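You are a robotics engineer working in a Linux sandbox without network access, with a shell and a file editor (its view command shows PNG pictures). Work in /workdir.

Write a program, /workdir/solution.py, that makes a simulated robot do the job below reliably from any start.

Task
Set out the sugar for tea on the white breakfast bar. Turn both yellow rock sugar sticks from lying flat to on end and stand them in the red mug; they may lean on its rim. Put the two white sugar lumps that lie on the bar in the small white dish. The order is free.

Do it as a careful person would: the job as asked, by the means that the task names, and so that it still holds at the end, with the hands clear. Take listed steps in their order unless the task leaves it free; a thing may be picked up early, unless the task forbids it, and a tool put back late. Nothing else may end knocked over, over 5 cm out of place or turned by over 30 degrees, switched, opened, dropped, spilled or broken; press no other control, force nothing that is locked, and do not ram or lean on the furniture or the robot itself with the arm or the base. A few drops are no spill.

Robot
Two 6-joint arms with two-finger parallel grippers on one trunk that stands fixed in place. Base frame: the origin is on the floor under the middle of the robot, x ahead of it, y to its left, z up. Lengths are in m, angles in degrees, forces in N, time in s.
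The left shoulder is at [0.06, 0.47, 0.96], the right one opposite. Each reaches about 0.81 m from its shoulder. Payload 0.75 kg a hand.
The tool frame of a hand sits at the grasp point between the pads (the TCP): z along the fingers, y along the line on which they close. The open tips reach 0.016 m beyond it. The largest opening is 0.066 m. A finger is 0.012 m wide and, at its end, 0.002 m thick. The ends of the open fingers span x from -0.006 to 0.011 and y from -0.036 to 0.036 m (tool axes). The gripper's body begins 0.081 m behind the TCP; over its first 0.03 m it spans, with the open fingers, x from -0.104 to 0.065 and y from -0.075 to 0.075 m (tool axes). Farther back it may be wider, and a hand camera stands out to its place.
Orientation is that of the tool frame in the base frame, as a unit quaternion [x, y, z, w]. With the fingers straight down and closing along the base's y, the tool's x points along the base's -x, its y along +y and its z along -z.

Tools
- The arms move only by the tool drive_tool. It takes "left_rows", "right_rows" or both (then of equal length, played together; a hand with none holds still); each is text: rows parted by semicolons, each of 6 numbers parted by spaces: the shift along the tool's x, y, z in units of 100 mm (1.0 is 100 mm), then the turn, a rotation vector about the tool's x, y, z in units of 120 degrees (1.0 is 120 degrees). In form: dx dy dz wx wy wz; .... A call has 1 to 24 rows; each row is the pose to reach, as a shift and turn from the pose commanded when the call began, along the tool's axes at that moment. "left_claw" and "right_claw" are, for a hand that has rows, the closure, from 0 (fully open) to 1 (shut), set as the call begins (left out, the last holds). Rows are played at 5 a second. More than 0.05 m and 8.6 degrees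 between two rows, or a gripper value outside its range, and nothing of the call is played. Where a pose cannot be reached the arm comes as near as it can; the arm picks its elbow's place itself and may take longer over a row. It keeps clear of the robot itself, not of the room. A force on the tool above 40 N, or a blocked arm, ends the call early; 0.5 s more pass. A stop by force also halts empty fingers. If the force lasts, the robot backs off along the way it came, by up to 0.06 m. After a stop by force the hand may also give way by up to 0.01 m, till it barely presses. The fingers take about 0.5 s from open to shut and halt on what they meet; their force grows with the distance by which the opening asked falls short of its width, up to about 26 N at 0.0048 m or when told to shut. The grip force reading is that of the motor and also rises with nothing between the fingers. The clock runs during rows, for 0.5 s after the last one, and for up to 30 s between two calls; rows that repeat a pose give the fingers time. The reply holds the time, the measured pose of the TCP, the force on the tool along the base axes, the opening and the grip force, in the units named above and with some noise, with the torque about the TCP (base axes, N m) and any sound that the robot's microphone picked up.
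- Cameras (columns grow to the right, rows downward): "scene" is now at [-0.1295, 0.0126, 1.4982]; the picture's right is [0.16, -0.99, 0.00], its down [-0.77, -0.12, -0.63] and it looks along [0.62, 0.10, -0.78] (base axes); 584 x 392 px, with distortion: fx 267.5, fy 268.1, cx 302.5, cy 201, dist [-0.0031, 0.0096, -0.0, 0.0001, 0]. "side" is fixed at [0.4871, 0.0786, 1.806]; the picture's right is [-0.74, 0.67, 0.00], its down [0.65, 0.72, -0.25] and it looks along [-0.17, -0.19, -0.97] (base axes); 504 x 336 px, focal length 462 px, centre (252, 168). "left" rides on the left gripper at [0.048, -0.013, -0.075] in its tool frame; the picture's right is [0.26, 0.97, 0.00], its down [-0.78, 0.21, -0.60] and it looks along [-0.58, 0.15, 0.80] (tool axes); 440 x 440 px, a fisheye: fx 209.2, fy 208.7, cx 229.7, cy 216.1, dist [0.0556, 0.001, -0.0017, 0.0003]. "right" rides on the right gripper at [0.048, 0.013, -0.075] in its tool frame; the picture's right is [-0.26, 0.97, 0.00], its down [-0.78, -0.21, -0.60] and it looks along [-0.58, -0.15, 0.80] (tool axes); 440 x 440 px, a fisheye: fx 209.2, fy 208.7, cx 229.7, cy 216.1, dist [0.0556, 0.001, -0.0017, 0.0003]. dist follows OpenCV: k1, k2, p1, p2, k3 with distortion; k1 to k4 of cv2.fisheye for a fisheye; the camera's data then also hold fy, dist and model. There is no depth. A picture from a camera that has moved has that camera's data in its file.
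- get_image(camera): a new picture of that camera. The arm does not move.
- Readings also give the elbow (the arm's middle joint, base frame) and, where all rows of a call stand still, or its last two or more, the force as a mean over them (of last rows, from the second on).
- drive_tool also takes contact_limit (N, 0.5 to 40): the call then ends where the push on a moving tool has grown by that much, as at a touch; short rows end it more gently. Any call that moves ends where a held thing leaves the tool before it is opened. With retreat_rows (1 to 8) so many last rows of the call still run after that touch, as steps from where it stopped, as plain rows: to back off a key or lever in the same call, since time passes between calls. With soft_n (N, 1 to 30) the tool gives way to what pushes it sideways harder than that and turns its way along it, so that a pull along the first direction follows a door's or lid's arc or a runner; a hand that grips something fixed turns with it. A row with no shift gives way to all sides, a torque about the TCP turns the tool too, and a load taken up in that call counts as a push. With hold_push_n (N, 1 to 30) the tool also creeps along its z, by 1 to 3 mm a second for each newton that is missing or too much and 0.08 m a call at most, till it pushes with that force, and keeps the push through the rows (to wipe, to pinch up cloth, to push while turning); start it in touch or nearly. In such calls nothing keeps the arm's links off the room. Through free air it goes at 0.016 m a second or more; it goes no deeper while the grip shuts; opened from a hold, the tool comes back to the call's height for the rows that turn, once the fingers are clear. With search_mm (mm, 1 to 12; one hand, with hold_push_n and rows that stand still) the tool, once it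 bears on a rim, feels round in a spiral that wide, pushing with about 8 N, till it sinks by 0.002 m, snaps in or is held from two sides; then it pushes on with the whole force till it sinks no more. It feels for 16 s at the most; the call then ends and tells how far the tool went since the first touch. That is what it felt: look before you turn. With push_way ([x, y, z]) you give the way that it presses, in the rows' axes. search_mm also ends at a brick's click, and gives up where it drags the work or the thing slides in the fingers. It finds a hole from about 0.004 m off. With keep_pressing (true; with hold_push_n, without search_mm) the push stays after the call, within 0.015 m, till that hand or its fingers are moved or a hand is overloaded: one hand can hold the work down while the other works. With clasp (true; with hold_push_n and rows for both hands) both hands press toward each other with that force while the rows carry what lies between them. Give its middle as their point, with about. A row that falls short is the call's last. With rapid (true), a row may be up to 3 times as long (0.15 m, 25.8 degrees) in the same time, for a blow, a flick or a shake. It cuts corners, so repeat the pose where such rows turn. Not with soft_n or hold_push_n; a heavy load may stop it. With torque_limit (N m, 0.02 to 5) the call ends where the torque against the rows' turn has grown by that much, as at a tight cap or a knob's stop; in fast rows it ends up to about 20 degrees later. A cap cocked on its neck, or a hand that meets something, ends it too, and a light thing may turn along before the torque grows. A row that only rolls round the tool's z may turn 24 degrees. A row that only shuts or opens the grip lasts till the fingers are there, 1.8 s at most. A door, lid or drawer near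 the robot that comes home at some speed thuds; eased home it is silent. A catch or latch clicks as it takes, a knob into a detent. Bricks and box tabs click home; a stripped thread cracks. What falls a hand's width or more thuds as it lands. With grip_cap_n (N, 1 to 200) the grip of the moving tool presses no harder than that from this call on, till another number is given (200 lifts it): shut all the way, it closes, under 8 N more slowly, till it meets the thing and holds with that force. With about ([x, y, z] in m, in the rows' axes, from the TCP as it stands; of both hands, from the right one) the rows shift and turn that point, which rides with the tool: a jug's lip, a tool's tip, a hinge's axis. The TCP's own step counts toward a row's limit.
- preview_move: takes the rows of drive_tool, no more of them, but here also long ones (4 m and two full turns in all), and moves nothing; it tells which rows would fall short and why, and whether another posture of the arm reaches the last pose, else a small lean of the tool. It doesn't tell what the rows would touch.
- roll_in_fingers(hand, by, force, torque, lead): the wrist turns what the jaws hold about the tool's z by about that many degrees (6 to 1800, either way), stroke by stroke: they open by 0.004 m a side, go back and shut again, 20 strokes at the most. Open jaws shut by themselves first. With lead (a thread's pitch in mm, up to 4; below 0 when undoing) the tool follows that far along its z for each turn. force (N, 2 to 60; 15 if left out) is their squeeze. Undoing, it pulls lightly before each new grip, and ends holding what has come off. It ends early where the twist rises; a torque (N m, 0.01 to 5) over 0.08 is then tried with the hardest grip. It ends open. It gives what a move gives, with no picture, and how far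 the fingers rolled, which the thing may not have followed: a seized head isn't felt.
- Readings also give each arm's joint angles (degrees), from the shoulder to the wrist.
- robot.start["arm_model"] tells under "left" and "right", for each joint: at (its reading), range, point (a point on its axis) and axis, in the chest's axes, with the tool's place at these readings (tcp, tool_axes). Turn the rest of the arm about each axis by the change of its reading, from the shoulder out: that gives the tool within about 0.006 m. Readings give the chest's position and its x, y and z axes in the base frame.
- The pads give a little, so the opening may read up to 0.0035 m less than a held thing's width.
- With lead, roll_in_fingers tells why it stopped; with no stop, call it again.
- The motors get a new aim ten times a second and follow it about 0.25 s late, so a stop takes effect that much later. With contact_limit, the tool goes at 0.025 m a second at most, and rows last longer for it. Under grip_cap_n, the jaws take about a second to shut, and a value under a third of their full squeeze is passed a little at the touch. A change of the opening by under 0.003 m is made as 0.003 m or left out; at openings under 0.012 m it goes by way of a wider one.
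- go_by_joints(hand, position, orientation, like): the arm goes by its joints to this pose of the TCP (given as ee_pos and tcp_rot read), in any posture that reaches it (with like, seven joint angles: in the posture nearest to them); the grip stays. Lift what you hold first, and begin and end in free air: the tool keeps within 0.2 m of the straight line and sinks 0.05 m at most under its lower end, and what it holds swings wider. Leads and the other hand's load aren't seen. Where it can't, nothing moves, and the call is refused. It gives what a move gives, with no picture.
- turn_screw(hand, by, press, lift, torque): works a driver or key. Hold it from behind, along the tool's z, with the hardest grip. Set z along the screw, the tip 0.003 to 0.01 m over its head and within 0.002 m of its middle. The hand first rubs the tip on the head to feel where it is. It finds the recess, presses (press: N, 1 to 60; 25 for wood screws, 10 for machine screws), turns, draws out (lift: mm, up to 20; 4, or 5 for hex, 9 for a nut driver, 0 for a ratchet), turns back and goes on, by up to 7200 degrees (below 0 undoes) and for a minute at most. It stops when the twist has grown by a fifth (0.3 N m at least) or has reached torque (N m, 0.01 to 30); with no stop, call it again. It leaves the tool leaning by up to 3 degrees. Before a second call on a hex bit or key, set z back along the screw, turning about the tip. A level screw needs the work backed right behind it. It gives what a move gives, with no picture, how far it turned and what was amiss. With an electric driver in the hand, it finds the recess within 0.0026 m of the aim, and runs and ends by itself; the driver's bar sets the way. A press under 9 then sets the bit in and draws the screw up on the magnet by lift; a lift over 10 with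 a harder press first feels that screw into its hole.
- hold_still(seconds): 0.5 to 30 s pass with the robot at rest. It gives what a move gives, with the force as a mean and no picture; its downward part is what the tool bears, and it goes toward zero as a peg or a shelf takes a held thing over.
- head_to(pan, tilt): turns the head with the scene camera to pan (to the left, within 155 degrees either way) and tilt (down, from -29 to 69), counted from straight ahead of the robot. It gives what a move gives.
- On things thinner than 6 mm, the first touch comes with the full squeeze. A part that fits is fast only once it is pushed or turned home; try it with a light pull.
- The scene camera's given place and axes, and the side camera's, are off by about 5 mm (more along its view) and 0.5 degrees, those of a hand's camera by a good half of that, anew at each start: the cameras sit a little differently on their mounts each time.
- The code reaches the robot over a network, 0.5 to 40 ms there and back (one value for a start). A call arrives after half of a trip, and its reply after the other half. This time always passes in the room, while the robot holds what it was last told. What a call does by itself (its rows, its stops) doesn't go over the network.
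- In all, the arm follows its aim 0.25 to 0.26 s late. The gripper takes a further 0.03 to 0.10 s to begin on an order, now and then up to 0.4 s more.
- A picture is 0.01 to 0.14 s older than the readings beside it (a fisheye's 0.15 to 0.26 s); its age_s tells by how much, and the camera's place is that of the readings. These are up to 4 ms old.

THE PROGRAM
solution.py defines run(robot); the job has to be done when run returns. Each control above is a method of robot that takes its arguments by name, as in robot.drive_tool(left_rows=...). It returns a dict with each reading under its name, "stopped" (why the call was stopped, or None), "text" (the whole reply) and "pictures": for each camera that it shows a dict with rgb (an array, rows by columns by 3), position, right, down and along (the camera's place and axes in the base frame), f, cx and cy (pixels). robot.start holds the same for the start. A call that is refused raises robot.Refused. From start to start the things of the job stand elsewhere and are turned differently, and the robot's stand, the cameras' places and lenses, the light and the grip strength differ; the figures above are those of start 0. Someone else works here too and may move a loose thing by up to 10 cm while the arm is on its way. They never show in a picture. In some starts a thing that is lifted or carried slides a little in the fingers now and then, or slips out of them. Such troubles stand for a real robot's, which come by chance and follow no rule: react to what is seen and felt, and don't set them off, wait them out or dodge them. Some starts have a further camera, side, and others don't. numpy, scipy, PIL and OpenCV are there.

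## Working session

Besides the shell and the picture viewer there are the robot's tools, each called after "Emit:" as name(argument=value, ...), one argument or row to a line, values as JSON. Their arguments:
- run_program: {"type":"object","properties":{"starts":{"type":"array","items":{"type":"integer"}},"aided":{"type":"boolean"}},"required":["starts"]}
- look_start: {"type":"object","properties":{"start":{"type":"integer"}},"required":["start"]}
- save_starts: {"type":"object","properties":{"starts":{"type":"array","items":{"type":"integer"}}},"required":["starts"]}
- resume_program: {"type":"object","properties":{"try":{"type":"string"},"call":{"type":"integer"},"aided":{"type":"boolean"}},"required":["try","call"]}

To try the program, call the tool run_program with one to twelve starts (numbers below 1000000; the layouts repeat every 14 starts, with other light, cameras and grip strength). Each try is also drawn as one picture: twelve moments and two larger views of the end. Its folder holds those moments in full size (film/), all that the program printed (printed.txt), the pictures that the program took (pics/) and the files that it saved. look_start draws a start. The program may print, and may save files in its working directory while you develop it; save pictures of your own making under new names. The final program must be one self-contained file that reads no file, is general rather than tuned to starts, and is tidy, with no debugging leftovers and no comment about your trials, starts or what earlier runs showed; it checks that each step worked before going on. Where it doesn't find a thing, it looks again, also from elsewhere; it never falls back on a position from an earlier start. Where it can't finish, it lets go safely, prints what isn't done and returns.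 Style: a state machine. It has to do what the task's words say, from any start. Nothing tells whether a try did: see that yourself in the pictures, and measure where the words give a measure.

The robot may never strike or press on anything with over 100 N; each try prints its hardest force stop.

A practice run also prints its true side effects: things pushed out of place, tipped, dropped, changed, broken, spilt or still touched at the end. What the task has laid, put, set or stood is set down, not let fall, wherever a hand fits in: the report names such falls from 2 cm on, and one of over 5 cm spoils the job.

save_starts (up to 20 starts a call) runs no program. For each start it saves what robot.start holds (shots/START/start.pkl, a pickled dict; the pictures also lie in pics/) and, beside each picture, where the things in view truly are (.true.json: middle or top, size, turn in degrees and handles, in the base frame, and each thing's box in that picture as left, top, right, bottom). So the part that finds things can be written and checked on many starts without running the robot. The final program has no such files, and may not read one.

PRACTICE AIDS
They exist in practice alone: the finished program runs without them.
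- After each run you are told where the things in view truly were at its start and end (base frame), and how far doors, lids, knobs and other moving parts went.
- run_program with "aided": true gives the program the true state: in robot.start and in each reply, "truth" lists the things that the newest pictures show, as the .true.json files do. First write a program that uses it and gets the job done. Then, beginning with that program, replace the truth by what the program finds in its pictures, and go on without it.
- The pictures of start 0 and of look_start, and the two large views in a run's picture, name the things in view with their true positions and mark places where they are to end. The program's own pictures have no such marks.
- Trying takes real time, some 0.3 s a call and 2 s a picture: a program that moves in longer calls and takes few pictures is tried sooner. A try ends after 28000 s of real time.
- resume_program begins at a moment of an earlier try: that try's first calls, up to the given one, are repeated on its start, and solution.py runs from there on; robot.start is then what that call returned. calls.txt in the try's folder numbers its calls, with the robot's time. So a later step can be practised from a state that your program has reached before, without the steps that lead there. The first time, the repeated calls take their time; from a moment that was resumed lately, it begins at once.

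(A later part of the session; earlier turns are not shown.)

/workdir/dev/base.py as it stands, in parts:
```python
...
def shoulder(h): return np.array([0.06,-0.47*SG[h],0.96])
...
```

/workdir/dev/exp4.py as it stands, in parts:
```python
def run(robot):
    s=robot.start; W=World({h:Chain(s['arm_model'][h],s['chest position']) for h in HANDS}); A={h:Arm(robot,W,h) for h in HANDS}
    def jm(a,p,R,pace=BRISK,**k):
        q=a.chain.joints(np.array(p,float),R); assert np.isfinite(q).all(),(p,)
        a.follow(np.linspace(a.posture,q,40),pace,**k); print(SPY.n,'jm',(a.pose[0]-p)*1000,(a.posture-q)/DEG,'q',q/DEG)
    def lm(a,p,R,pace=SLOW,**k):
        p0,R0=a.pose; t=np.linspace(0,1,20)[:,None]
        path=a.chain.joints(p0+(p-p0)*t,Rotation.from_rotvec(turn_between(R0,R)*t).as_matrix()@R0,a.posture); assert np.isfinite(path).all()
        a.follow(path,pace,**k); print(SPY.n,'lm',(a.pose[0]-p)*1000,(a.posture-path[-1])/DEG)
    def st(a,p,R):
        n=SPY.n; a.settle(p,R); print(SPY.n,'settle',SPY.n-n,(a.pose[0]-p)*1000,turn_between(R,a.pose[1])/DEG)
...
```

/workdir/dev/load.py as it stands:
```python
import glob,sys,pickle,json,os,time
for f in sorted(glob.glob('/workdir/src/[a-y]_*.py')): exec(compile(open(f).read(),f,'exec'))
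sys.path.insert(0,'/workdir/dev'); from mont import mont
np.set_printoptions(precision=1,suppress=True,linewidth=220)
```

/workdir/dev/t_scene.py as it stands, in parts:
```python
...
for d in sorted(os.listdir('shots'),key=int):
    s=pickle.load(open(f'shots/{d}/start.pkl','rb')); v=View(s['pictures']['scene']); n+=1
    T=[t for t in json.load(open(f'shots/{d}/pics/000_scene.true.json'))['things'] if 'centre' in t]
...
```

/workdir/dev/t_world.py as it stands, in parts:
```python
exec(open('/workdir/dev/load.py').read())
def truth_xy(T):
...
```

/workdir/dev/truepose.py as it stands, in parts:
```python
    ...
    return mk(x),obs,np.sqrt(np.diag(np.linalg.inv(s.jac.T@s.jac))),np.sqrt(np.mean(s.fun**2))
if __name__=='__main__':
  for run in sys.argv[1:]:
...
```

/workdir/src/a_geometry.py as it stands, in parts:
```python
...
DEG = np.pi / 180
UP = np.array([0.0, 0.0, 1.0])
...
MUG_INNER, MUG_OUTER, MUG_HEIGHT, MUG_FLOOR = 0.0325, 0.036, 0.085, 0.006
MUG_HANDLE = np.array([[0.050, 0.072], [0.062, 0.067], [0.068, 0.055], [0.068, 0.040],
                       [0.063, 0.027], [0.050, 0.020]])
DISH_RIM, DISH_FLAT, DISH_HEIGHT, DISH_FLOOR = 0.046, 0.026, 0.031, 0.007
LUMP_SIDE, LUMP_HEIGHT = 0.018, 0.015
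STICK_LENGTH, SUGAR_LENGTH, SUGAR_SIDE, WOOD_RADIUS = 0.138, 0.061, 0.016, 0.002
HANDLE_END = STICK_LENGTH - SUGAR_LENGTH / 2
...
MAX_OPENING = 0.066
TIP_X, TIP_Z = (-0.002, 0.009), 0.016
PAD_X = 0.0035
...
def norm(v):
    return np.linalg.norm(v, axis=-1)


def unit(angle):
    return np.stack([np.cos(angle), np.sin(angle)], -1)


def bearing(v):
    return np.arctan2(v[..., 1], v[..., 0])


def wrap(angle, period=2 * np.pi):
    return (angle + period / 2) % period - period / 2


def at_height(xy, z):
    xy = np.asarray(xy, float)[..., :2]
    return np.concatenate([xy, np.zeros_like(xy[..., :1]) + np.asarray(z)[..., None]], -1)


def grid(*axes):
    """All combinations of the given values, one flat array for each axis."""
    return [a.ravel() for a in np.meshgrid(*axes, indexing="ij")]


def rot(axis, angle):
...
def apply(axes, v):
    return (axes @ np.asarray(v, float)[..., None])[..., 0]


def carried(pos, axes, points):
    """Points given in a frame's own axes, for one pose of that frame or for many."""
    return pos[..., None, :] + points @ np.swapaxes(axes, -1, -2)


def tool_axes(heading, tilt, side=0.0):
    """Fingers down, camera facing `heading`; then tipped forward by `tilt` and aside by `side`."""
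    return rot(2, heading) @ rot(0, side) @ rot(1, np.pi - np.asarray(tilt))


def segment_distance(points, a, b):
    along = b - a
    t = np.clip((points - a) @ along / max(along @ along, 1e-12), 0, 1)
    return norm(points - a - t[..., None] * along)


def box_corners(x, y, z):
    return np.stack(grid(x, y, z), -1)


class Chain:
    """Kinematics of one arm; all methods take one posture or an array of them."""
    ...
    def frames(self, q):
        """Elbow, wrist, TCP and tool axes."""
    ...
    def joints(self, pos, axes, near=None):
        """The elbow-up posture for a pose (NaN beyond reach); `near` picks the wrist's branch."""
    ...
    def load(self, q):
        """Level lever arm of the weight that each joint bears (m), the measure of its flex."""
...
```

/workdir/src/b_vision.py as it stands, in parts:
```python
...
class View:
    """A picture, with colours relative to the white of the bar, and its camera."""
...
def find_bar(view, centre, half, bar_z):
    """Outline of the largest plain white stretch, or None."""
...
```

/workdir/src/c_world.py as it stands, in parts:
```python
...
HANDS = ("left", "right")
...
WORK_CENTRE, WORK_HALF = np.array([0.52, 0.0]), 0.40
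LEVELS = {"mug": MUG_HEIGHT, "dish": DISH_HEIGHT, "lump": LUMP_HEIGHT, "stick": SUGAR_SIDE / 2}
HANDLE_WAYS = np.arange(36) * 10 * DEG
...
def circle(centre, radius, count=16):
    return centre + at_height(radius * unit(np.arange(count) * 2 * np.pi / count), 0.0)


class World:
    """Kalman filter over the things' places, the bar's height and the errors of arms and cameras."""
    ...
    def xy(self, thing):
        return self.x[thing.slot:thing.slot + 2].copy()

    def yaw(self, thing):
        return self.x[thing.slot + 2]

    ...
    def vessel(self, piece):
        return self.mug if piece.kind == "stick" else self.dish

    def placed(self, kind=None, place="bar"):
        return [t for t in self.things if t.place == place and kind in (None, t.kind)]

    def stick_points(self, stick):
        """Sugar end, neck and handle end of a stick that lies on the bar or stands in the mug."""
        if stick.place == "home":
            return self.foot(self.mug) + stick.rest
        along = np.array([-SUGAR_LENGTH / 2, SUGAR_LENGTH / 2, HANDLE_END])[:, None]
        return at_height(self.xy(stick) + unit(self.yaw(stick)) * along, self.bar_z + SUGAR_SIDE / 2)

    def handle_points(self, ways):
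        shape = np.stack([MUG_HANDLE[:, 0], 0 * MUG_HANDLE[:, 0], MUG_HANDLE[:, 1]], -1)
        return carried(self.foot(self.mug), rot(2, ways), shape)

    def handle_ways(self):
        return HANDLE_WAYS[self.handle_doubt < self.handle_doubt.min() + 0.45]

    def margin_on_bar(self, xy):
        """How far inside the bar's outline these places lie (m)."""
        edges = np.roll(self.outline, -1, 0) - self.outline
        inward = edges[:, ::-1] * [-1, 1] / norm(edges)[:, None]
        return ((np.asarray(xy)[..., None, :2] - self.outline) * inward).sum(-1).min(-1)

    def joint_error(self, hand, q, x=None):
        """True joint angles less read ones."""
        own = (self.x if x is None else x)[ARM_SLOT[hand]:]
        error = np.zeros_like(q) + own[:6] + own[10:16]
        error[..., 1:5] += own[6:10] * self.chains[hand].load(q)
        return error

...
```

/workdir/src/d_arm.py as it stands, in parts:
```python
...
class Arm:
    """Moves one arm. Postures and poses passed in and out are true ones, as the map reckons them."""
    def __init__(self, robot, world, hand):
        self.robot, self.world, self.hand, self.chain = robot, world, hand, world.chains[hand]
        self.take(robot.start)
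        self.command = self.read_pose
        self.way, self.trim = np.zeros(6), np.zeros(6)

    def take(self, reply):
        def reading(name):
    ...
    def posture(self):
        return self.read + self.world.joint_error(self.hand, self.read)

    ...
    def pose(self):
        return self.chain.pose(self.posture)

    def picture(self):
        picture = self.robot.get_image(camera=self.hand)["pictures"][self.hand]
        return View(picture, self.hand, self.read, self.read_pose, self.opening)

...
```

View /tmp/m.png

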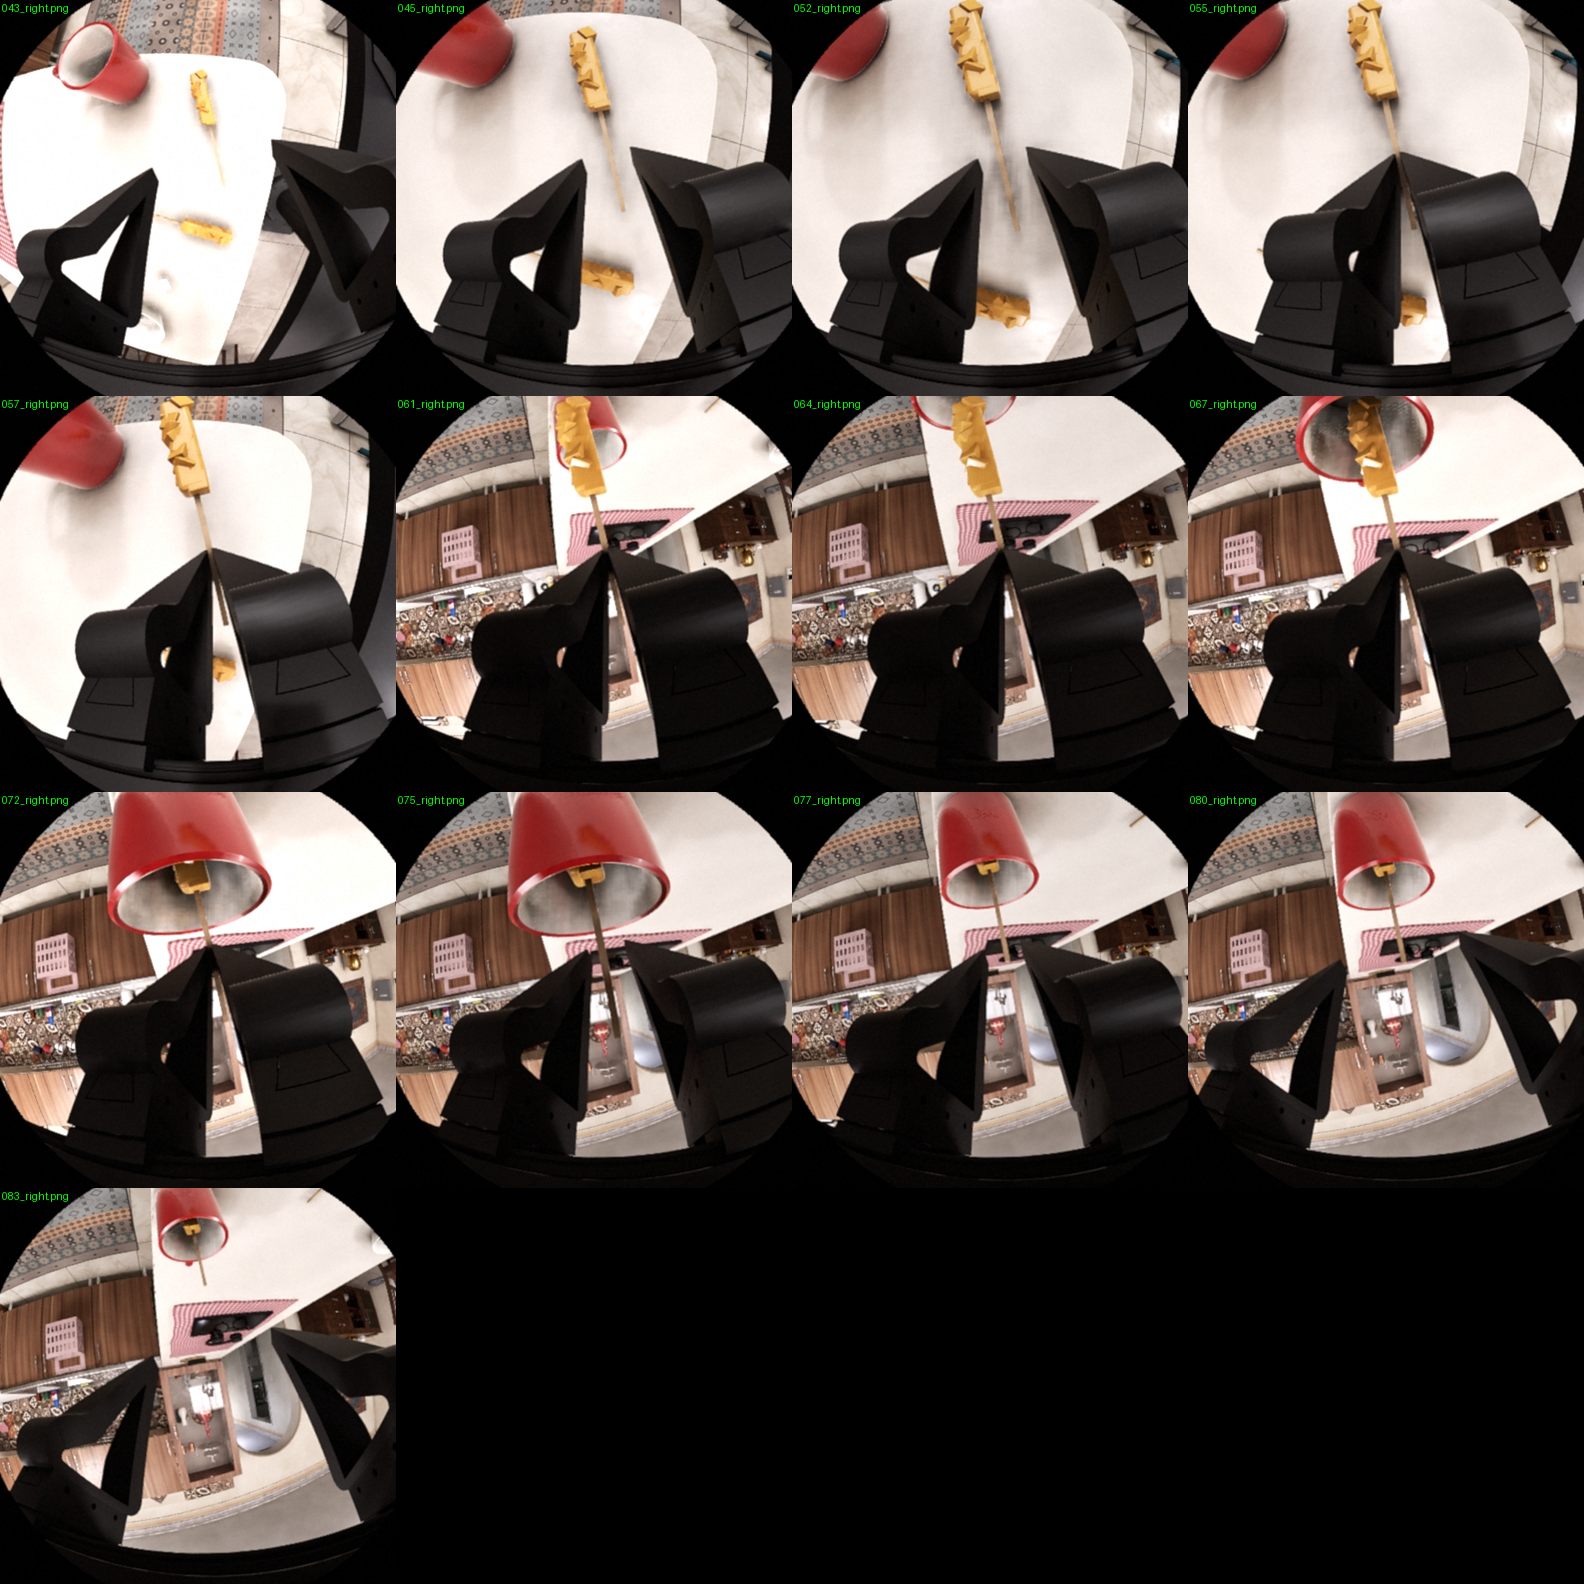

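View /workdir/runs/010_start13/film.png

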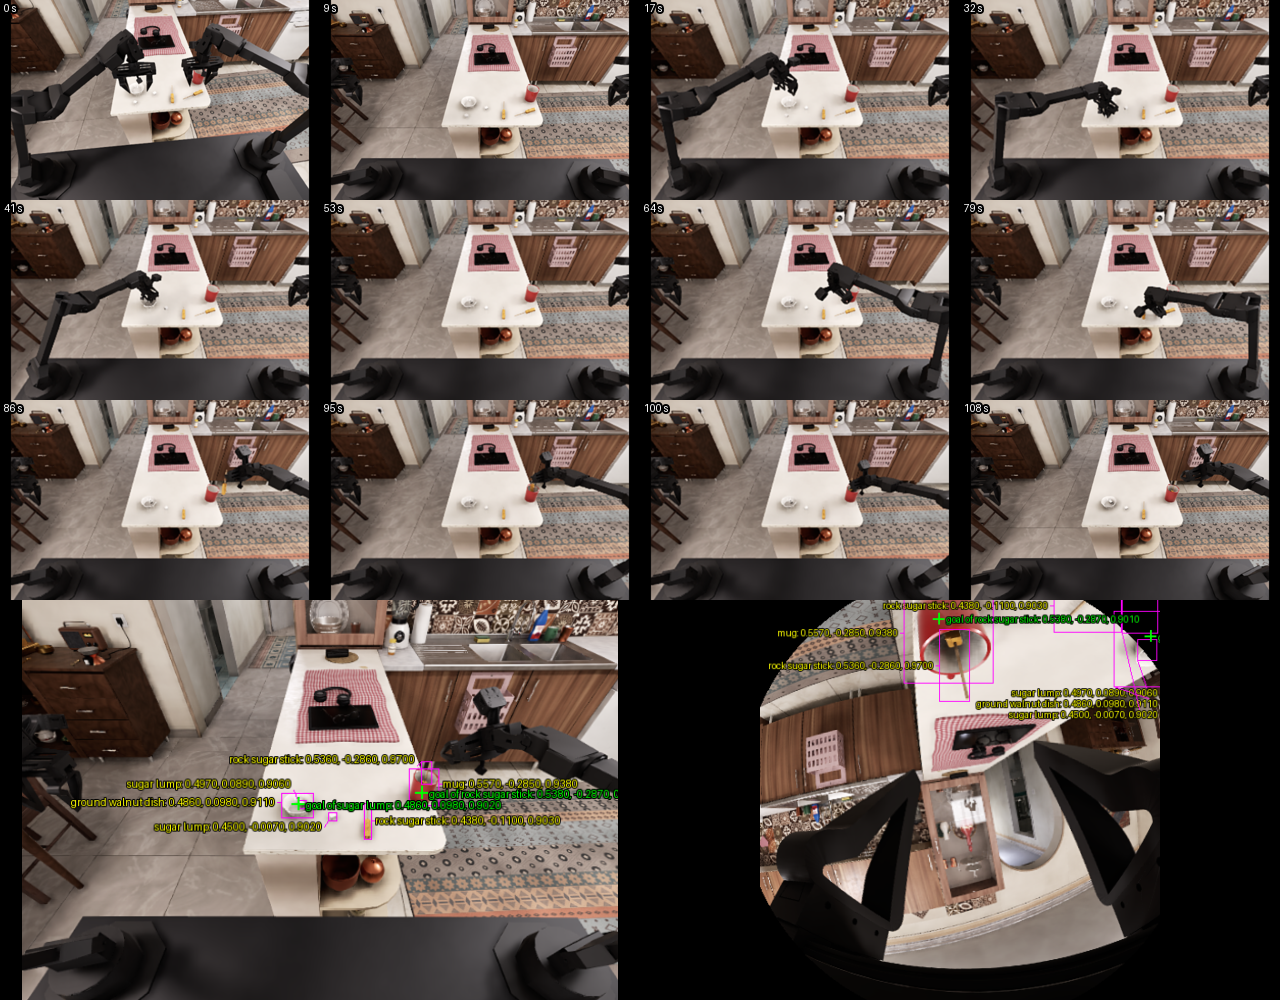

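```bash
cd /workdir; sed -i 's/0.046, 0.026, 0.031, 0.007/0.046, 0.026, 0.031, 0.004/' src/a_geometry.py; cat > src/e_plan.py <<'EOF'

# ---------------------------------------------------------------- planning

FINGER_BALLS = [  # place along the finger, radius, places across it
    (0.014, 0.002, (0.0, 0.0035, 0.007)), (0.009, 0.003, (-0.001, 0.007)), (0.002, 0.0045, (-0.003, 0.007)),
    (-0.008, 0.007, (-0.005, 0.006)), (-0.02, 0.010, (-0.007, 0.005)), (-0.035, 0.014, (-0.01, 0.006)),
    (-0.055, 0.016, (-0.016, 0.015)), (-0.07, 0.016, (-0.016, 0.015))]
BODY_BALLS = np.array(
    [(x, y, -0.09, 0.023) for x in (-0.01, 0.01) for y in (-0.062, -0.031, 0, 0.031, 0.062)]
    + [(0.053, 0, -0.087, 0.024), (-0.05, 0, -0.11, 0.028), (-0.095, 0, -0.123, 0.044)]
    + [(0, 0, z, 0.046) for z in (-0.13, -0.17, -0.21, -0.25)])
FINGERTIPS = np.array([PAD_X, 0, TIP_Z])

# Pieces in their own axes: the origin is the sugar's middle, x runs along a stick to its handle.
MIDDLE_HEIGHT = {"lump": LUMP_HEIGHT / 2, "stick": SUGAR_SIDE / 2}
SUGAR_BOX = {"lump": box_corners(*np.outer([LUMP_SIDE, LUMP_SIDE, LUMP_HEIGHT], [-0.5, 0.5])),
             "stick": box_corners(*np.outer([SUGAR_LENGTH, SUGAR_SIDE, SUGAR_SIDE], [-0.5, 0.5]))}
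STICK_LINE = np.outer([-SUGAR_LENGTH / 2, SUGAR_LENGTH / 2, HANDLE_END], [1, 0, 0])
SUGAR_RADIUS = 0.0105
PIECE_BALLS = {"lump": np.array([(0, 0, 0, SUGAR_RADIUS)]),
               "stick": np.array([(x, 0, 0, SUGAR_RADIUS) for x in np.linspace(-0.023, 0.023, 6)]
                                 + [(x, 0, 0, WOOD_RADIUS) for x in np.linspace(0.037, HANDLE_END, 9)])}

TIP_GAP, HOVER, LIFT = 0.0015, 0.03, 0.04
RELAY_COST = 7.0


class NoWay(Exception):
    """No free path or posture was found."""


@dataclass
class Hold:
    """A piece in the hand: its own axes in those of the tool, and the width that the jaws hold."""
    piece: Thing
    pos: np.ndarray
    axes: np.ndarray
    width: float

    def points(self, shape):
        return carried(self.pos, self.axes, shape)

    def balls(self):
        balls = PIECE_BALLS[self.piece.kind]
        return np.c_[self.points(balls[:, :3]), balls[:, 3]]


@dataclass
class Stroke:
    """A straight way down to grasp or to let go, and the way out again."""
    cost: float
    pos: np.ndarray
    axes: np.ndarray
    entry: np.ndarray
    exit: np.ndarray
    opening: float
    hold: Hold
    final: bool = True


def hand_balls(opening, hold=None):
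    fingers = [(x, side * (opening / 2 + radius), z, radius)
               for side in (-1, 1) for z, radius, across in FINGER_BALLS for x in across]
    return np.concatenate([fingers, BODY_BALLS] + ([hold.balls()] if hold else []))


def shortfall(value, wanted):
    return np.maximum(1 - value / wanted, 0) ** 2


def cheapest(costs, extra, batch=60):
    """Least of costs + extra(indices) and its index, working out `extra` only as far as needed."""
    order = np.argsort(costs)[:np.isfinite(costs).sum()]
    best = np.inf, None
    for first in range(0, len(order), batch):
        part = order[first:first + batch]
        if costs[part[0]] >= best[0]:
            break
        totals = costs[part] + extra(part)
        if totals.min() < best[0]:
            best = totals.min(), part[totals.argmin()]
    return best


def grips(kind, any_end):
    """Ways to take a piece: cost, turn and skew of the hand, tilt, place along it, width, opening."""
    if kind == "lump":
        turn, skew, tilt, spare = grid(np.arange(4) * 90, [0, -12, 12], np.arange(-20, 51, 10), [0.02, 0.012])
        cost = (tilt / 40) ** 2 + (skew / 12) ** 2 + 0.3 * (spare < 0.02)
        station, width = 0 * spare, 0 * spare + LUMP_SIDE
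    else:
        turn, skew, tilt, station, spare = grid(
            [0, 180] if any_end else [0], [0, -5, 5, -10, 10], np.arange(-40, 41 if any_end else 11, 5),
            [0.0, 0.05, 0.075] if any_end else [0.068, 0.08, 0.093], [0.022, 0.013])
        width = np.where(station > 0, 2 * WOOD_RADIUS, SUGAR_SIDE)
        ideal = (0, 0.05) if any_end else (-22, 0.068)
        cost = (((tilt - ideal[0]) / 22) ** 2 + (skew / 7) ** 2 + 10 * np.abs(station - ideal[1])
                + 0.3 * (spare < 0.02))
    return cost, turn * DEG, skew * DEG, tilt * DEG, station, width, width + spare


def grip_pose(kind, turn, tilt, station):
    """The tool in the piece's axes, with the fingertips just off the bar."""
    axes = tool_axes(turn, tilt)
    height = MIDDLE_HEIGHT[kind] + 0.001 * (kind == "lump")
    depth = (height - TIP_GAP - np.ptp(TIP_X) / 2 * np.abs(np.sin(tilt))) / np.cos(tilt)
    pad = np.stack([station, 0 * station, 0 * station + height - MIDDLE_HEIGHT[kind]], -1)
    return pad - apply(axes, FINGERTIPS) + axes[..., 2] * depth[..., None], axes


class Planner:
    """Chooses grasps, set-downs, viewpoints and paths for one arm, all by least cost."""

    def __init__(self, world, arm):
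        self.world, self.arm, self.chain = world, arm, arm.chain
        self.low, self.high = self.chain.limits[:, 0] + 3 * DEG, self.chain.limits[:, 1] - 3 * DEG
        self.low[2:5] = self.chain.crook + 13 * DEG, -120 * DEG, 12 * DEG
        self.high[3] = 120 * DEG

    def strain(self, q):
        """Zero where the joints have room; infinite near full stretch, a stop or the straight wrist."""
        read = q - self.world.joint_error(self.arm.hand, q)
        room = np.minimum(read - self.low, self.high - read)
        cost = (shortfall(room, np.array([5, 6, 22, 25, 18, 5]) * DEG) * [2, 3, 4, 2, 2, 2]).sum(-1)
        return np.where((room > 0).all(-1), cost, np.inf)

    def azimuth(self, point):
        return bearing(point[:2] - self.chain.shoulder[:2])

    def distance(self, points):
        """From each point to the nearest thing."""
        world, gaps = self.world, [np.full(points.shape[:-1], 1.0)]
        for thing in world.placed() + world.placed(place="home"):
            if thing.kind == "stick":
                end, neck, tip = world.stick_points(thing)
                inset = (neck - end) * 0.12
                gaps += [segment_distance(points, end + inset, neck - inset) - SUGAR_RADIUS,
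                         segment_distance(points, neck, tip) - WOOD_RADIUS]
            elif thing.kind == "lump":
                gaps.append(norm(points - world.lump_middle(thing)) - SUGAR_RADIUS)
            else:
                off = points - world.foot(thing)
                section = np.stack([norm(off[..., :2]), off[..., 2]], -1)
                wall = np.array([[0.0345, 0], [0.0345, MUG_HEIGHT - 0.002]] if thing is world.mug else
                                [[DISH_FLAT + 0.002, 0.002], [DISH_RIM - 0.001, DISH_HEIGHT - 0.002]])
                gaps.append(segment_distance(section, *wall) - 0.002)
                if thing is world.mug:
                    aside = np.abs(wrap(HANDLE_WAYS[:, None] - world.handle_ways())).min(1) - 5 * DEG
                    aside = np.interp(bearing(off), HANDLE_WAYS, np.maximum(aside, 0), period=2 * np.pi)
                    turned = at_height(section[..., :1] * unit(aside), off[..., 2])
                    gaps += [norm(turned - [out, 0, up]) - 0.008 for out, up in MUG_HANDLE]
        return np.min(gaps, 0)

    def clearance(self, q, opening, hold=None):
        """For each posture, how far arm, hand and load stay from the things and from the bar."""
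        balls = hand_balls(opening, hold)
        elbow, wrist, pos, axes = self.chain.frames(q)
        forearm = wrist[..., None, :] + (elbow - wrist)[..., None, :] * np.array([[0.2], [0.4], [0.6]])
        points = np.concatenate([carried(pos, axes, balls[:, :3]), forearm], -2)
        radii = np.r_[balls[:, 3], [0.045] * 3]
        return (self.distance(points) - radii).min(-1), (points[..., 2] - radii).min(-1) - self.world.bar_z

    def crowding(self, q, opening, hold=None, wanted=0.012):
        """Cost of coming near things or bar along each line of postures."""
        things, bar = (gap.min(-1) for gap in self.clearance(q, opening, hold))
        return np.where((things > 0) & (bar > -0.004), 8 * shortfall(things, wanted), np.inf)

    def lines(self, pos, axes, shift, count):
        """Postures from each pose along a straight shift."""
        way = np.asarray(shift)[..., None, :] * np.linspace(0, 1, count)[:, None]
        return self.chain.joints(pos[..., None, :] + way, axes[..., None, :, :])

    def put_in_vessel(self, hold):
        """The best set-down in mug or dish; the first piece goes to the far side, out of the way."""
        world, kind = self.world, hold.piece.kind
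        foot = world.foot(world.vessel(hold.piece))
        swing = np.array([0, -10, 10, -20, 20, -35, 35, -50, 50, -70, 70, -90, 90])
        spots = np.r_[circle(np.zeros(3), 0.0145 if kind == "stick" else 0.013, 12), [np.zeros(3)]]
        if kind == "stick":
            spots = np.r_[spots, circle(np.zeros(3), 0.018, 12)]
            swing, lean, spot, drop = grid(swing, [0, 5, -5, 10, 16], np.arange(len(spots)), [0.0015])
            tilt = np.pi / 2 - np.arctan2(-hold.axes[2, 0], -hold.axes[0, 0]) - lean * DEG
            cost, rise, floor = (lean / 9) ** 2, MUG_HEIGHT - MUG_FLOOR + 0.016, MUG_FLOOR
            anchor = hold.points(STICK_LINE)[0]
        else:
            swing, tilt, spot, drop = grid(swing, np.arange(-10, 56, 5) * DEG, np.arange(len(spots)),
                                           [0.0015, 0.006, 0.011])
            level = (tool_axes(0, tilt) @ hold.axes)[:, 2, 2]
            cost, rise, floor = 4 * (1 - level) + (drop / 0.007) ** 2, DISH_HEIGHT + 0.008, DISH_FLOOR
            anchor = hold.pos
        azimuth = self.azimuth(foot)
        axes = tool_axes(azimuth + swing * DEG, tilt)
        pos = foot + apply(rot(2, azimuth), spots[spot]) - apply(axes, anchor)
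        lowest = carried(pos, axes, hold.points(SUGAR_BOX[kind]))[..., 2].min(1)
        pos[:, 2] += foot[2] + floor + drop - lowest
        if not world.placed(kind, "home"):
            cost = cost + 3 * (1 - spots[spot, 0] / norm(spots[0])).clip(0, 1)
        exits = -axes[..., 2] * 0.045 if kind == "stick" else np.tile(UP * rise, (len(pos), 1))
        down, out = self.lines(pos, axes, UP * rise, 7), self.lines(pos, axes, exits, 3)
        cost = cost + (swing / 70) ** 2 + np.maximum(self.strain(down).max(1), self.strain(out).max(1))
        opening = hold.width + (0.014 if kind == "stick" else 0.009)
        cost, k = cheapest(cost, lambda i: np.maximum(self.crowding(down[i], hold.width, hold, 0.009),
                                                      self.crowding(out[i], opening, None, 0.009)))
        return k is not None and Stroke(cost, pos[k], axes[k], UP * rise, exits[k], opening, hold)

    def hold_for(self, piece, turn, tilt, station, width):
        pos, axes = grip_pose(piece.kind, turn * (piece.kind == "stick"), tilt, station)
        return Hold(piece, -pos @ axes, axes.T, width)

    def ease(self, piece, places, yaws):
        """For a piece lying at each place and yaw, the cost of taking it home in one go."""
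        cost, turn, skew, tilt, station, width, _ = grips(piece.kind, False)
        best = np.full(len(places), np.inf)
        for k in np.flatnonzero((skew == 0) & (station == station.min()))[::2]:
            put = self.put_in_vessel(self.hold_for(piece, turn[k], tilt[k], station[k], width[k]))
            if put:
                pos, axes = grip_pose(piece.kind, turn[k], tilt[k], station[k])
                q = self.lines(places + apply(rot(2, yaws), pos), rot(2, yaws) @ axes, UP * LIFT, 2)
                best = np.minimum(best, cost[k] + put.cost + self.strain(q).max(1))
        return best

    def put_on_bar(self, hold, places, yaws, onward):
        """The best of these places to lay the piece flat, given the cost of going on from each."""
        axes = rot(2, yaws) @ hold.axes.T
        pos = places + UP * 0.001 - apply(axes, hold.pos)
        down, opening = self.lines(pos, axes, UP * LIFT, 3), hold.width + 0.016
        cost, k = cheapest(onward + self.strain(down).max(1), lambda i: self.crowding(down[i], opening, hold, 0.03))
        return k is not None and Stroke(cost + RELAY_COST, pos[k], axes[k], UP * LIFT, UP * LIFT, opening, hold, False)

    def pick(self, piece, sequel, any_end=False):
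        """The best grasp, counting the cost of the set-down that `sequel` finds for it."""
        cost, turn, skew, tilt, station, width, opening = grips(piece.kind, any_end)
        pos, axes = grip_pose(piece.kind, turn + skew, tilt, station)
        frame = rot(2, self.world.yaw(piece))
        pos, axes = self.world.foot(piece) + UP * MIDDLE_HEIGHT[piece.kind] + apply(frame, pos), frame @ axes
        down = self.lines(pos, axes, UP * LIFT, 4)
        holds = [self.hold_for(piece, *grip) for grip in zip(turn, tilt, station, width)]
        cost = cost + self.strain(down).max(1)
        for gap in np.unique(opening):
            fit = np.flatnonzero((opening == gap) & np.isfinite(cost))
            cost[fit] += self.crowding(down[fit], gap, None, 0.009)
        known = {}

        def later(part):
            key = holds[part[0]].pos.round(4).tobytes()
            if key not in known:
                put = sequel(holds[part[0]])
                known[key] = put.cost if put else np.inf
            return known[key]

        cost, k = cheapest(cost, later, batch=1)
        return k is not None and Stroke(cost, pos[k], axes[k], UP * HOVER, UP * LIFT, opening[k], holds[k], not any_end)

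    def visible(self, pos, axes, points, balls):
        """Which points the hand's camera sees from each pose, past its fingers, load and the mug."""
        lens, sight = self.arm.mount[0], self.arm.mount[1][:, 2]
        camera = pos + apply(axes, lens)
        rays = points - camera[:, None]
        local = rays @ axes / norm(rays)[..., None]
        blocks = balls[balls[:, 2] > -0.06]
        reach = norm(blocks[:, :3] - lens)
        covered = local @ (blocks[:, :3] - lens).T / reach > np.cos((blocks[:, 3] + 0.003) / reach)
        seen = (local @ sight > np.cos(53 * DEG)) & ~covered.any(-1)
        for share in np.linspace(0.1, 0.7, 7) if self.world.mug.place == "bar" else []:
            off = points - rays * share - self.world.foot(self.world.mug)
            seen &= (norm(off[..., :2]) > MUG_OUTER + 0.005) | (off[..., 2] > MUG_HEIGHT)
        return seen

    def vantage(self, points, near, hold=None, tried=()):
        """A free posture, close to `near` and away from those tried, with a good view of the points."""
        world, middle = self.world, points.mean(0)
        opening = hold.width if hold else MAX_OPENING
        swing, nod, ahead, aside, reach = grid(
            np.array([0, -20, 20, -45, 45, -75, 75]) * DEG, np.array([0, -15, 15, -30, 30, 45]) * DEG,
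            [0.05, -0.2], [0, -0.4, 0.4], [0.14, 0.18, 0.22, 0.27, 0.33])
        axes = rot(2, swing) @ self.chain.pose(near)[1] @ rot(1, -nod)
        aim = apply(axes, np.stack([ahead, aside, np.ones_like(ahead)], -1))
        camera = middle - aim / norm(aim)[:, None] * reach[:, None]
        pos = camera - apply(axes, self.arm.mount[0])
        q, balls = self.chain.joints(pos, axes), hand_balls(opening, hold)
        slant = norm(aim[:, :2]) / np.maximum(-aim[:, 2], 0.01)
        cost = (self.strain(q) + 10 * (1 - self.visible(pos, axes, points, balls).mean(1)) + 1.5 * slant ** 2
                + 8 * reach + np.nan_to_num(norm(q - near)) / (50 * DEG))
        others = np.array([world.foot(t) + UP * LEVELS[t.kind] for t in world.placed()]).reshape(-1, 3)
        cost -= 0.3 * (self.visible(pos, axes, others, balls) & (norm(others - middle) < 0.25)).sum(1)
        for earlier in tried:
            cost += 8 * shortfall(norm(camera - earlier), 0.16)
        if hold:
            cost += 8 * shortfall(world.margin_on_bar(pos + apply(axes, hold.pos)), 0.05)

        def danger(part):
            things, bar = self.clearance(q[part], opening, hold)
            return np.where(np.minimum(things, bar) > 0.018,
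                            4 * shortfall(things, 0.04) + (0 if hold else 10 * shortfall(bar, 0.11)), np.inf)

        k = cheapest(cost, danger)[1]
        if k is None:
            raise NoWay("no viewpoint")
        return q[k]

    def route(self, goal, opening, hold=None):
        """A free path to a posture. A load stays low and over the bar, an empty hand high."""
        start, t = self.arm.posture, np.linspace(0, 1, 41)[:, None]
        share = t * t * (3 - 2 * t)
        plain = start + (goal - start) * share
        pos, axes = self.chain.pose(plain)
        anchor = apply(axes, hold.pos if hold else FINGERTIPS)
        curved = pos + anchor
        straight = curved[0] + (curved[-1] - curved[0]) * share
        inward = at_height(-unit(self.azimuth(straight[20])), 0.0)
        bend, lift, pull, dodge = (a[:, None, None] for a in grid(
            [0, 1], [0, 0.02, 0.045, 0.08, 0.13], [0, 0.05, 0.11, -0.05], [0, -0.06, 0.06]))
        bump = np.sin(np.minimum(4 * np.minimum(t, 1 - t), 1) * np.pi / 2)
        ways = (straight + bend * (curved - straight) + bump * lift * UP
                + np.sin(np.pi * share) * (pull * inward + dodge * np.cross(UP, inward)))
        paths = self.chain.joints(ways - anchor, axes, plain)
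        inner = self.strain(paths[:, 3:-3])
        cost = (inner.mean(1) + 12 * norm(np.diff(ways, axis=1)).sum(1)
                + np.where(np.abs(np.diff(paths, axis=1)).max((1, 2)) < 20 * DEG, 0, np.inf))
        if hold:
            cost += 10 * shortfall(self.world.margin_on_bar(ways), 0.05).mean(1) + 15 * lift.ravel()
        ends = np.minimum(*self.clearance(plain[[0, -1]], opening, hold))
        allowed = np.minimum(ends + 0.25 * norm(ways[..., None, :] - curved[[0, -1]]), 0.025).min(-1)

        def danger(part):
            things, bar = self.clearance(paths[part], opening, hold)
            lack = np.maximum(allowed[part] - np.minimum(things, bar), 0).max(1)
            touch = (np.minimum(things, bar) < np.minimum(ends.min() - 0.002, 0.006)).any(1)
            low = 0 if hold else 6 * shortfall(bar, 0.1).mean(1)
            return np.where(touch, np.inf, (lack / 0.004) ** 2 + low)

        k = cheapest(cost, danger, batch=15)[1]
        if k is None:
            raise NoWay("no free path")
        return paths[k]
EOF
python3 - <<'EOF'
p='/workdir/src/c_world.py'; s=open(p).read()
s=s.replace('''    def handle_points(self, ways):''','''    def lump_middle(self, lump):
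        if lump.place == "home":
            return self.foot(self.dish) + lump.rest
        return self.foot(lump) + UP * LUMP_HEIGHT / 2

    def handle_points(self, ways):''')
open(p,'w').write(s)
p='/workdir/src/d_arm.py'; s=open(p).read()
s=s.replace('''        self.way, self.trim = np.zeros(6), np.zeros(6)
''','''        self.way, self.trim = np.zeros(6), np.zeros(6)
        self.mount = View(robot.start["pictures"][hand], tool=self.read_pose).mount
''')
open(p,'w').write(s)
EOF
cat > dev/t_plan.py <<'EOF'
exec(open('/workdir/dev/load.py').read())
class Fake:
    def __init__(s,start): s.start=start
def setup(d,jitter=None):
    s=pickle.load(open(f'shots/{d}/start.pkl','rb')); T={}
    for c in ('scene','side','left','right'):
        for t in json.load(open(f'shots/{d}/pics/000_{c}.true.json'))['things']:
            if 'centre' in t: T[tuple(t['centre'])]=t
    W=World({h:Chain(s['arm_model'][h],s['chest position']) for h in HANDS})
    W.outline=find_bar(View(s['pictures']['side']),WORK_CENTRE,0.5,.895)
    for t in T.values():
        k=t['name'].split()[-1]; p=np.array(t['centre'][:2]); y=t['yaw']*DEG
        if k=='mug': p=p-unit(y)*0.0195
        if k=='stick': p=p+unit(y+np.pi/2)*0.0385; y-=np.pi/2
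        W.put(W.placed(k,'lost')[0],p,y)
        if k=='mug': W.handle_doubt=(np.abs(wrap(HANDLE_WAYS-y))>12*DEG)*1.0
    P={h:Planner(W,Arm(Fake(s),W,h)) for h in HANDS}
    return W,P
def desc(pl,st):
    z=st.axes[:,2]; q=pl.chain.joints(st.pos,st.axes)
    return 'tilt %2.0f q %s'%(np.arccos(-z[2])/DEG,(q/DEG).round().astype(int).tolist())
if __name__=='__main__':
  for d in sys.argv[1:]:
    W,P=setup(d); print('start',d,'mug',W.xy(W.mug)*100,'dish',W.xy(W.dish)*100)
    for piece in W.pieces:
        t0=time.time(); opts=[]
        for h,pl in P.items():
            def sequel(hold):
                piece.place='hand'; r=pl.put_in_vessel(hold); piece.place='bar'; return r
            g=pl.pick(piece,sequel)
            if g: opts.append((g.cost,h,g))
        if not opts: print('  ',piece.kind,W.xy(piece)*100,round(W.yaw(piece)/DEG),'NONE'); piece.place='lost'; continue
        c,h,g=min(opts,key=lambda o:o[0]); pl=P[h]; piece.place='hand'; put=pl.put_in_vessel(g.hold)
        print('  ',piece.kind,W.xy(piece)*100,round(W.yaw(piece)/DEG),h,'cost %.1f (put %.1f)'%(c,put.cost),'pick',desc(pl,g),'| put',desc(pl,put),'%.1fs'%(time.time()-t0))
        piece.place='home'; foot=W.foot(W.vessel(piece))
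        if piece.kind=='lump': piece.rest=put.pos+put.axes@g.hold.pos-foot
        else: e=put.pos+put.axes@g.hold.points(STICK_LINE)[0]-foot; piece.rest=e+np.outer([0,SUGAR_LENGTH,STICK_LENGTH],UP)
EOF
export OMP_NUM_THREADS=1; python3 dev/t_plan.py 0 1 2 3 4 5 6 7 8 9 10 11 12 13 2>&1 | grep -v Warn
```

```text
start 0 mug [ 48.7 -23.9] dish [49.1  9.1]
   lump [40.5 -7.8] 27 left cost 1.3 (put 0.7) pick tilt 30 q [57, 43, 56, 4, 51, -8] | put tilt 35 q [41, 27, 85, 0, 33, 0] 2.6s
   lump [39.5  2.3] 10 left cost 1.7 (put 1.6) pick tilt 10 q [52, 38, 61, 5, 72, -30] | put tilt 15 q [41, 34, 68, 0, 63, 0] 16.3s
   stick [ 42.2 -16. ] -180 right cost 0.4 (put 0.3) pick tilt 25 q [57, 10, 110, -28, 49, -106] | put tilt 65 q [40, 3, 120, -98, 28, 113] 1.3s
   stick [ 39.8 -11.5] -1 right cost 1.6 (put 0.7) pick tilt  5 q [40, 45, 48, 3, 90, 40] | put tilt 85 q [54, 19, 114, -96, 76, 133] 0.7s
start 1 mug [ 67.5 -13.2] dish [69.7  8.7]
   lump [45.3 14.1] 79 left cost 6.2 (put 5.6) pick tilt 30 q [47, 20, 97, -26, 41, 52] | put tilt 55 q [31, 58, 36, 0, 31, 0] 2.9s
   lump [47.5  6. ] 172 left cost 7.0 (put 6.8) pick tilt 20 q [49, 39, 61, -14, 65, 46] | put tilt 50 q [31, 52, 45, 0, 33, 0] 3.5s
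   stick [ 53.5 -13.1] -178 right cost 0.4 (put 0.4) pick tilt 20 q [45, 27, 83, -16, 57, -129] | put tilt 70 q [36, 42, 62, -72, 27, 80] 1.3s
   stick [46.6 -2.5] 4 NONE
start 2 mug [ 62.3 -14.5] dish [58.3  4.8]
   lump [ 52.8 -14. ] -124 right cost 4.6 (put 4.3) pick tilt 20 q [32, 34, 70, 9, 58, -27] | put tilt 55 q [45, 55, 42, 0, 28, 0] 2.6s
   lump [39.  11.5] 122 left cost 6.1 (put 5.8) pick tilt 20 q [45, 17, 98, 6, 46, -16] | put tilt 40 q [47, 47, 50, -32, 56, 56] 11.7s
   stick [ 47.8 -19.4] 81 right cost 2.6 (put 0.9) pick tilt  5 q [38, 43, 52, 3, 81, -43] | put tilt 95 q [47, 51, 58, -103, 70, 113] 1.0s
   stick [ 41.7 -11.5] -196 right cost 0.4 (put 0.4) pick tilt 20 q [61, 23, 89, -22, 65, -94] | put tilt 70 q [22, 26, 89, 95, 27, -107] 2.7s
start 3 mug [ 59.4 -22. ] dish [57.3  4.8]
   lump [43.9  7.3] -174 left cost 0.8 (put 0.5) pick tilt 20 q [52, 34, 69, -19, 67, 64] | put tilt 40 q [39, 44, 58, 0, 38, 0] 3.2s
   lump [46.   0.5] -82 left cost 2.9 (put 2.3) pick tilt 20 q [45, 46, 48, 13, 70, -39] | put tilt 30 q [39, 44, 53, 0, 53, 0] 8.9s
   stick [ 46.9 -26.5] 69 right cost 5.9 (put 0.6) pick tilt 10 q [36, 47, 46, -7, 95, -43] | put tilt 80 q [40, 26, 91, -100, 50, 117] 0.7s
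   stick [ 38.5 -15.5] -82 right cost 0.4 (put 0.4) pick tilt 25 q [24, 12, 108, 29, 57, 91] | put tilt 65 q [34, 15, 103, -89, 26, 103] 2.7s
start 4 mug [ 59.5 -33. ] dish [ 52.6 -13.3]
   lump [ 27.1 -10.9] 41 right cost 0.9 (put 0.6) pick tilt 20 q [50, 15, 102, 22, 62, -91] | put tilt 35 q [36, 28, 84, 0, 33, 0] 3.7s
   lump [30.4 -2. ] -9 right cost 1.7 (put 1.6) pick tilt 10 q [60, 28, 79, 4, 64, -22] | put tilt 15 q [36, 34, 68, 0, 63, 0] 17.5s
   stick [ 38.6 -26. ] -16 right cost 2.0 (put 0.9) pick tilt  0 q [25, 22, 89, 0, 70, 41] | put tilt 90 q [35, 32, 91, -101, 74, 125] 0.9s
   stick [ 31.6 -18.2] 88 right cost 0.4 (put 0.4) pick tilt 25 q [60, 37, 67, -12, 98, -28] | put tilt 65 q [25, 9, 111, -94, 27, 109] 2.6s
start 5 mug [ 46.9 -30.4] dish [57.5 -8.4]
   lump [36.7 -2.7] 175 right cost 0.8 (put 0.5) pick tilt 20 q [51, 28, 80, 13, 56, -40] | put tilt 40 q [37, 39, 67, 0, 34, 0] 4.2s
   lump [35.5 -9.8] -44 right cost 2.3 (put 2.2) pick tilt 10 q [52, 21, 90, -1, 59, 7] | put tilt 25 q [37, 43, 54, 0, 59, 0] 11.4s
   stick [ 44.3 -20.8] -196 right cost 0.4 (put 0.4) pick tilt 25 q [53, 12, 107, -29, 55, -95] | put tilt 65 q [35, -4, 129, -99, 30, 116] 2.1s
   stick [ 28.2 -18.6] -87 right cost 0.4 (put 0.4) pick tilt 25 q [28, -8, 133, 31, 48, 96] | put tilt 65 q [7, -9, 134, 99, 31, -117] 2.6s
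start 6 mug [ 52.3 -33.4] dish [47.  -0.4]
   lump [ 37.8 -17.5] 141 right cost 0.8 (put 0.5) pick tilt 20 q [34, 23, 89, 20, 75, -113] | put tilt 40 q [49, 34, 75, 0, 31, 0] 2.7s
   lump [38.7 -0.8] -1 right cost 1.8 (put 1.7) pick tilt 10 q [58, 43, 52, -9, 80, 60] | put tilt 20 q [49, 41, 56, 0, 63, 0] 24.2s
   stick [ 31.9 -25.6] -25 right cost 2.0 (put 0.8) pick tilt  0 q [28, 10, 106, 0, 64, 53] | put tilt 90 q [-8, 23, 108, 101, 78, -132] 0.9s
   stick [43.7 -8.5] -26 right cost 3.2 (put 1.0) pick tilt  5 q [40, 46, 46, -5, 86, 67] | put tilt 95 q [-9, 23, 116, 104, 84, -140] 1.1s
start 7 mug [ 51. -26.] dish [52.9  1.6]
   lump [41.5 11. ] -163 left cost 0.8 (put 0.5) pick tilt 20 q [53, 28, 81, -21, 66, 77] | put tilt 40 q [44, 41, 63, 0, 36, 0] 2.4s
   lump [46.5 11.4] -115 left cost 2.3 (put 2.3) pick tilt 10 q [38, 39, 60, 10, 79, -79] | put tilt 30 q [44, 41, 58, 0, 51, 0] 12.2s
   stick [ 48.7 -17.8] -186 right cost 0.4 (put 0.3) pick tilt 25 q [49, 17, 101, -27, 51, -110] | put tilt 65 q [14, 5, 117, 97, 28, -112] 1.5s
   stick [ 50.6 -11.7] 15 NONE
start 8 mug [ 48.1 -34.6] dish [49.9 -2.5]
   lump [27.2 -7.2] -61 right cost 0.8 (put 0.5) pick tilt 20 q [67, 13, 103, -17, 48, 48] | put tilt 40 q [45, 35, 74, 0, 31, 0] 3.2s
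   lump [ 35.6 -13.8] 39 right cost 1.7 (put 1.7) pick tilt 10 q [49, 16, 98, -2, 56, 11] | put tilt 20 q [45, 42, 54, 0, 63, 0] 14.4s
   stick [ 37.9 -26.1] 17 right cost 0.6 (put 0.5) pick tilt 20 q [29, 40, 61, 4, 99, 11] | put tilt 70 q [37, 1, 123, -91, 51, 119] 0.9s
   stick [ 42.8 -17.6] -180 right cost 0.4 (put 0.4) pick tilt 25 q [55, 8, 113, -28, 47, -108] | put tilt 65 q [2, -10, 135, 99, 32, -117] 1.9s
start 9 mug [0. 0.] dish [55.  10.1]
   lump [38.   2.8] 40 left cost 0.8 (put 0.5) pick tilt 20 q [55, 28, 81, -2, 52, 6] | put tilt 40 q [37, 33, 78, 0, 30, 0] 4.2s
   lump [46.3 18.5] -142 left cost 1.7 (put 1.7) pick tilt 10 q [34, 24, 85, 3, 62, -19] | put tilt 15 q [37, 44, 51, 0, 71, 0] 7.1s
   stick [ 55.  -27.8] -185 right cost 0.1 (put 0.1) pick tilt 25 q [32, 13, 106, -22, 43, -129] | put tilt 65 q [84, 2, 122, 97, 30, -114] 0.4s
   stick [ 42.  -17.7] -5 right cost 0.8 (put 0.5) pick tilt 10 q [31, 43, 53, 6, 92, 36] | put tilt 80 q [122, 14, 117, -92, 72, 130] 0.4s
start 10 mug [ 51.8 -25.6] dish [61.5 -6.3]
   lump [51.1 -4.8] 71 right cost 1.5 (put 0.9) pick tilt 30 q [38, 39, 63, 20, 53, -42] | put tilt 45 q [36, 47, 54, 0, 34, 0] 1.8s
   lump [47.7 13.4] 8 left cost 14.0 (put 13.7) pick tilt 20 q [45, 31, 76, -18, 62, 60] | put tilt 55 q [44, 58, 36, 0, 31, 0] 2.2s
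   stick [ 47.8 -16. ] -180 right cost 0.4 (put 0.3) pick tilt 25 q [50, 15, 102, -26, 49, -115] | put tilt 65 q [14, 6, 115, 96, 28, -111] 1.4s
   stick [41.9 -9.3] -21 right cost 2.0 (put 0.8) pick tilt  0 q [40, 44, 49, 0, 86, 61] | put tilt 90 q [1, 23, 110, 101, 79, -135] 0.9s
start 11 mug [ 56.3 -34.4] dish [41.5 10.4]
   lump [45.9 -1.6] 130 right cost 0.8 (put 0.5) pick tilt 20 q [50, 41, 58, -4, 61, 11] | put tilt 40 q [58, 47, 53, 0, 41, 0] 1.8s
   lump [38.8 -1.3] -109 right cost 2.7 (put 2.7) pick tilt 10 q [53, 39, 60, 3, 72, -18] | put tilt 30 q [58, 47, 47, 0, 56, 0] 29.8s
   stick [ 38.8 -31.9] 78 right cost 0.4 (put 0.3) pick tilt 25 q [40, 28, 82, -15, 90, -35] | put tilt 65 q [24, 8, 113, -95, 27, 110] 1.6s
   stick [ 45.8 -15.6] -207 right cost 0.4 (put 0.3) pick tilt 25 q [57, 26, 86, -27, 68, -86] | put tilt 65 q [3, 4, 119, 98, 28, -113] 2.9s
start 12 mug [63.7 -1.1] dish [58.7 12.7]
   lump [50. 15.] -64 left cost 0.8 (put 0.5) pick tilt 20 q [43, 36, 67, -20, 71, 74] | put tilt 40 q [33, 36, 72, 0, 32, 0] 2.3s
   lump [38.2 17.5] -106 left cost 1.7 (put 1.7) pick tilt 10 q [45, 15, 100, -6, 57, 31] | put tilt 20 q [33, 43, 52, 0, 64, 0] 10.1s
   stick [48.2 -4.9] -185 right cost 0.9 (put 0.7) pick tilt 15 q [57, 36, 66, -14, 71, -115] | put tilt 80 q [46, 47, 55, -93, 27, 98] 3.2s
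   stick [44.1  9.1] -144 right cost 0.4 (put 0.4) pick tilt 20 q [61, 43, 55, -9, 64, -152] | put tilt 70 q [31, 43, 59, 69, 27, -77] 2.9s
start 13 mug [ 53.8 -28.7] dish [48.6  9.8]
   lump [39.2 10.4] -128 left cost 0.9 (put 0.6) pick tilt 20 q [55, 34, 69, -19, 83, 111] | put tilt 35 q [41, 26, 87, 0, 32, 0] 3.4s
   lump [45.  -0.7] -59 left cost 1.9 (put 1.6) pick tilt 20 q [50, 44, 53, 4, 64, -10] | put tilt 15 q [41, 32, 71, 0, 62, 0] 14.4s
   stick [ 43.  -26.6] -248 right cost 0.4 (put 0.3) pick tilt 25 q [49, 27, 84, -22, 82, -58] | put tilt 65 q [10, 7, 114, 96, 28, -111] 1.5s
   stick [ 40.  -10.6] -6 right cost 1.8 (put 0.7) pick tilt  5 q [40, 46, 47, 4, 91, 46] | put tilt 85 q [-3, 22, 108, 97, 74, -130] 1.1s
```

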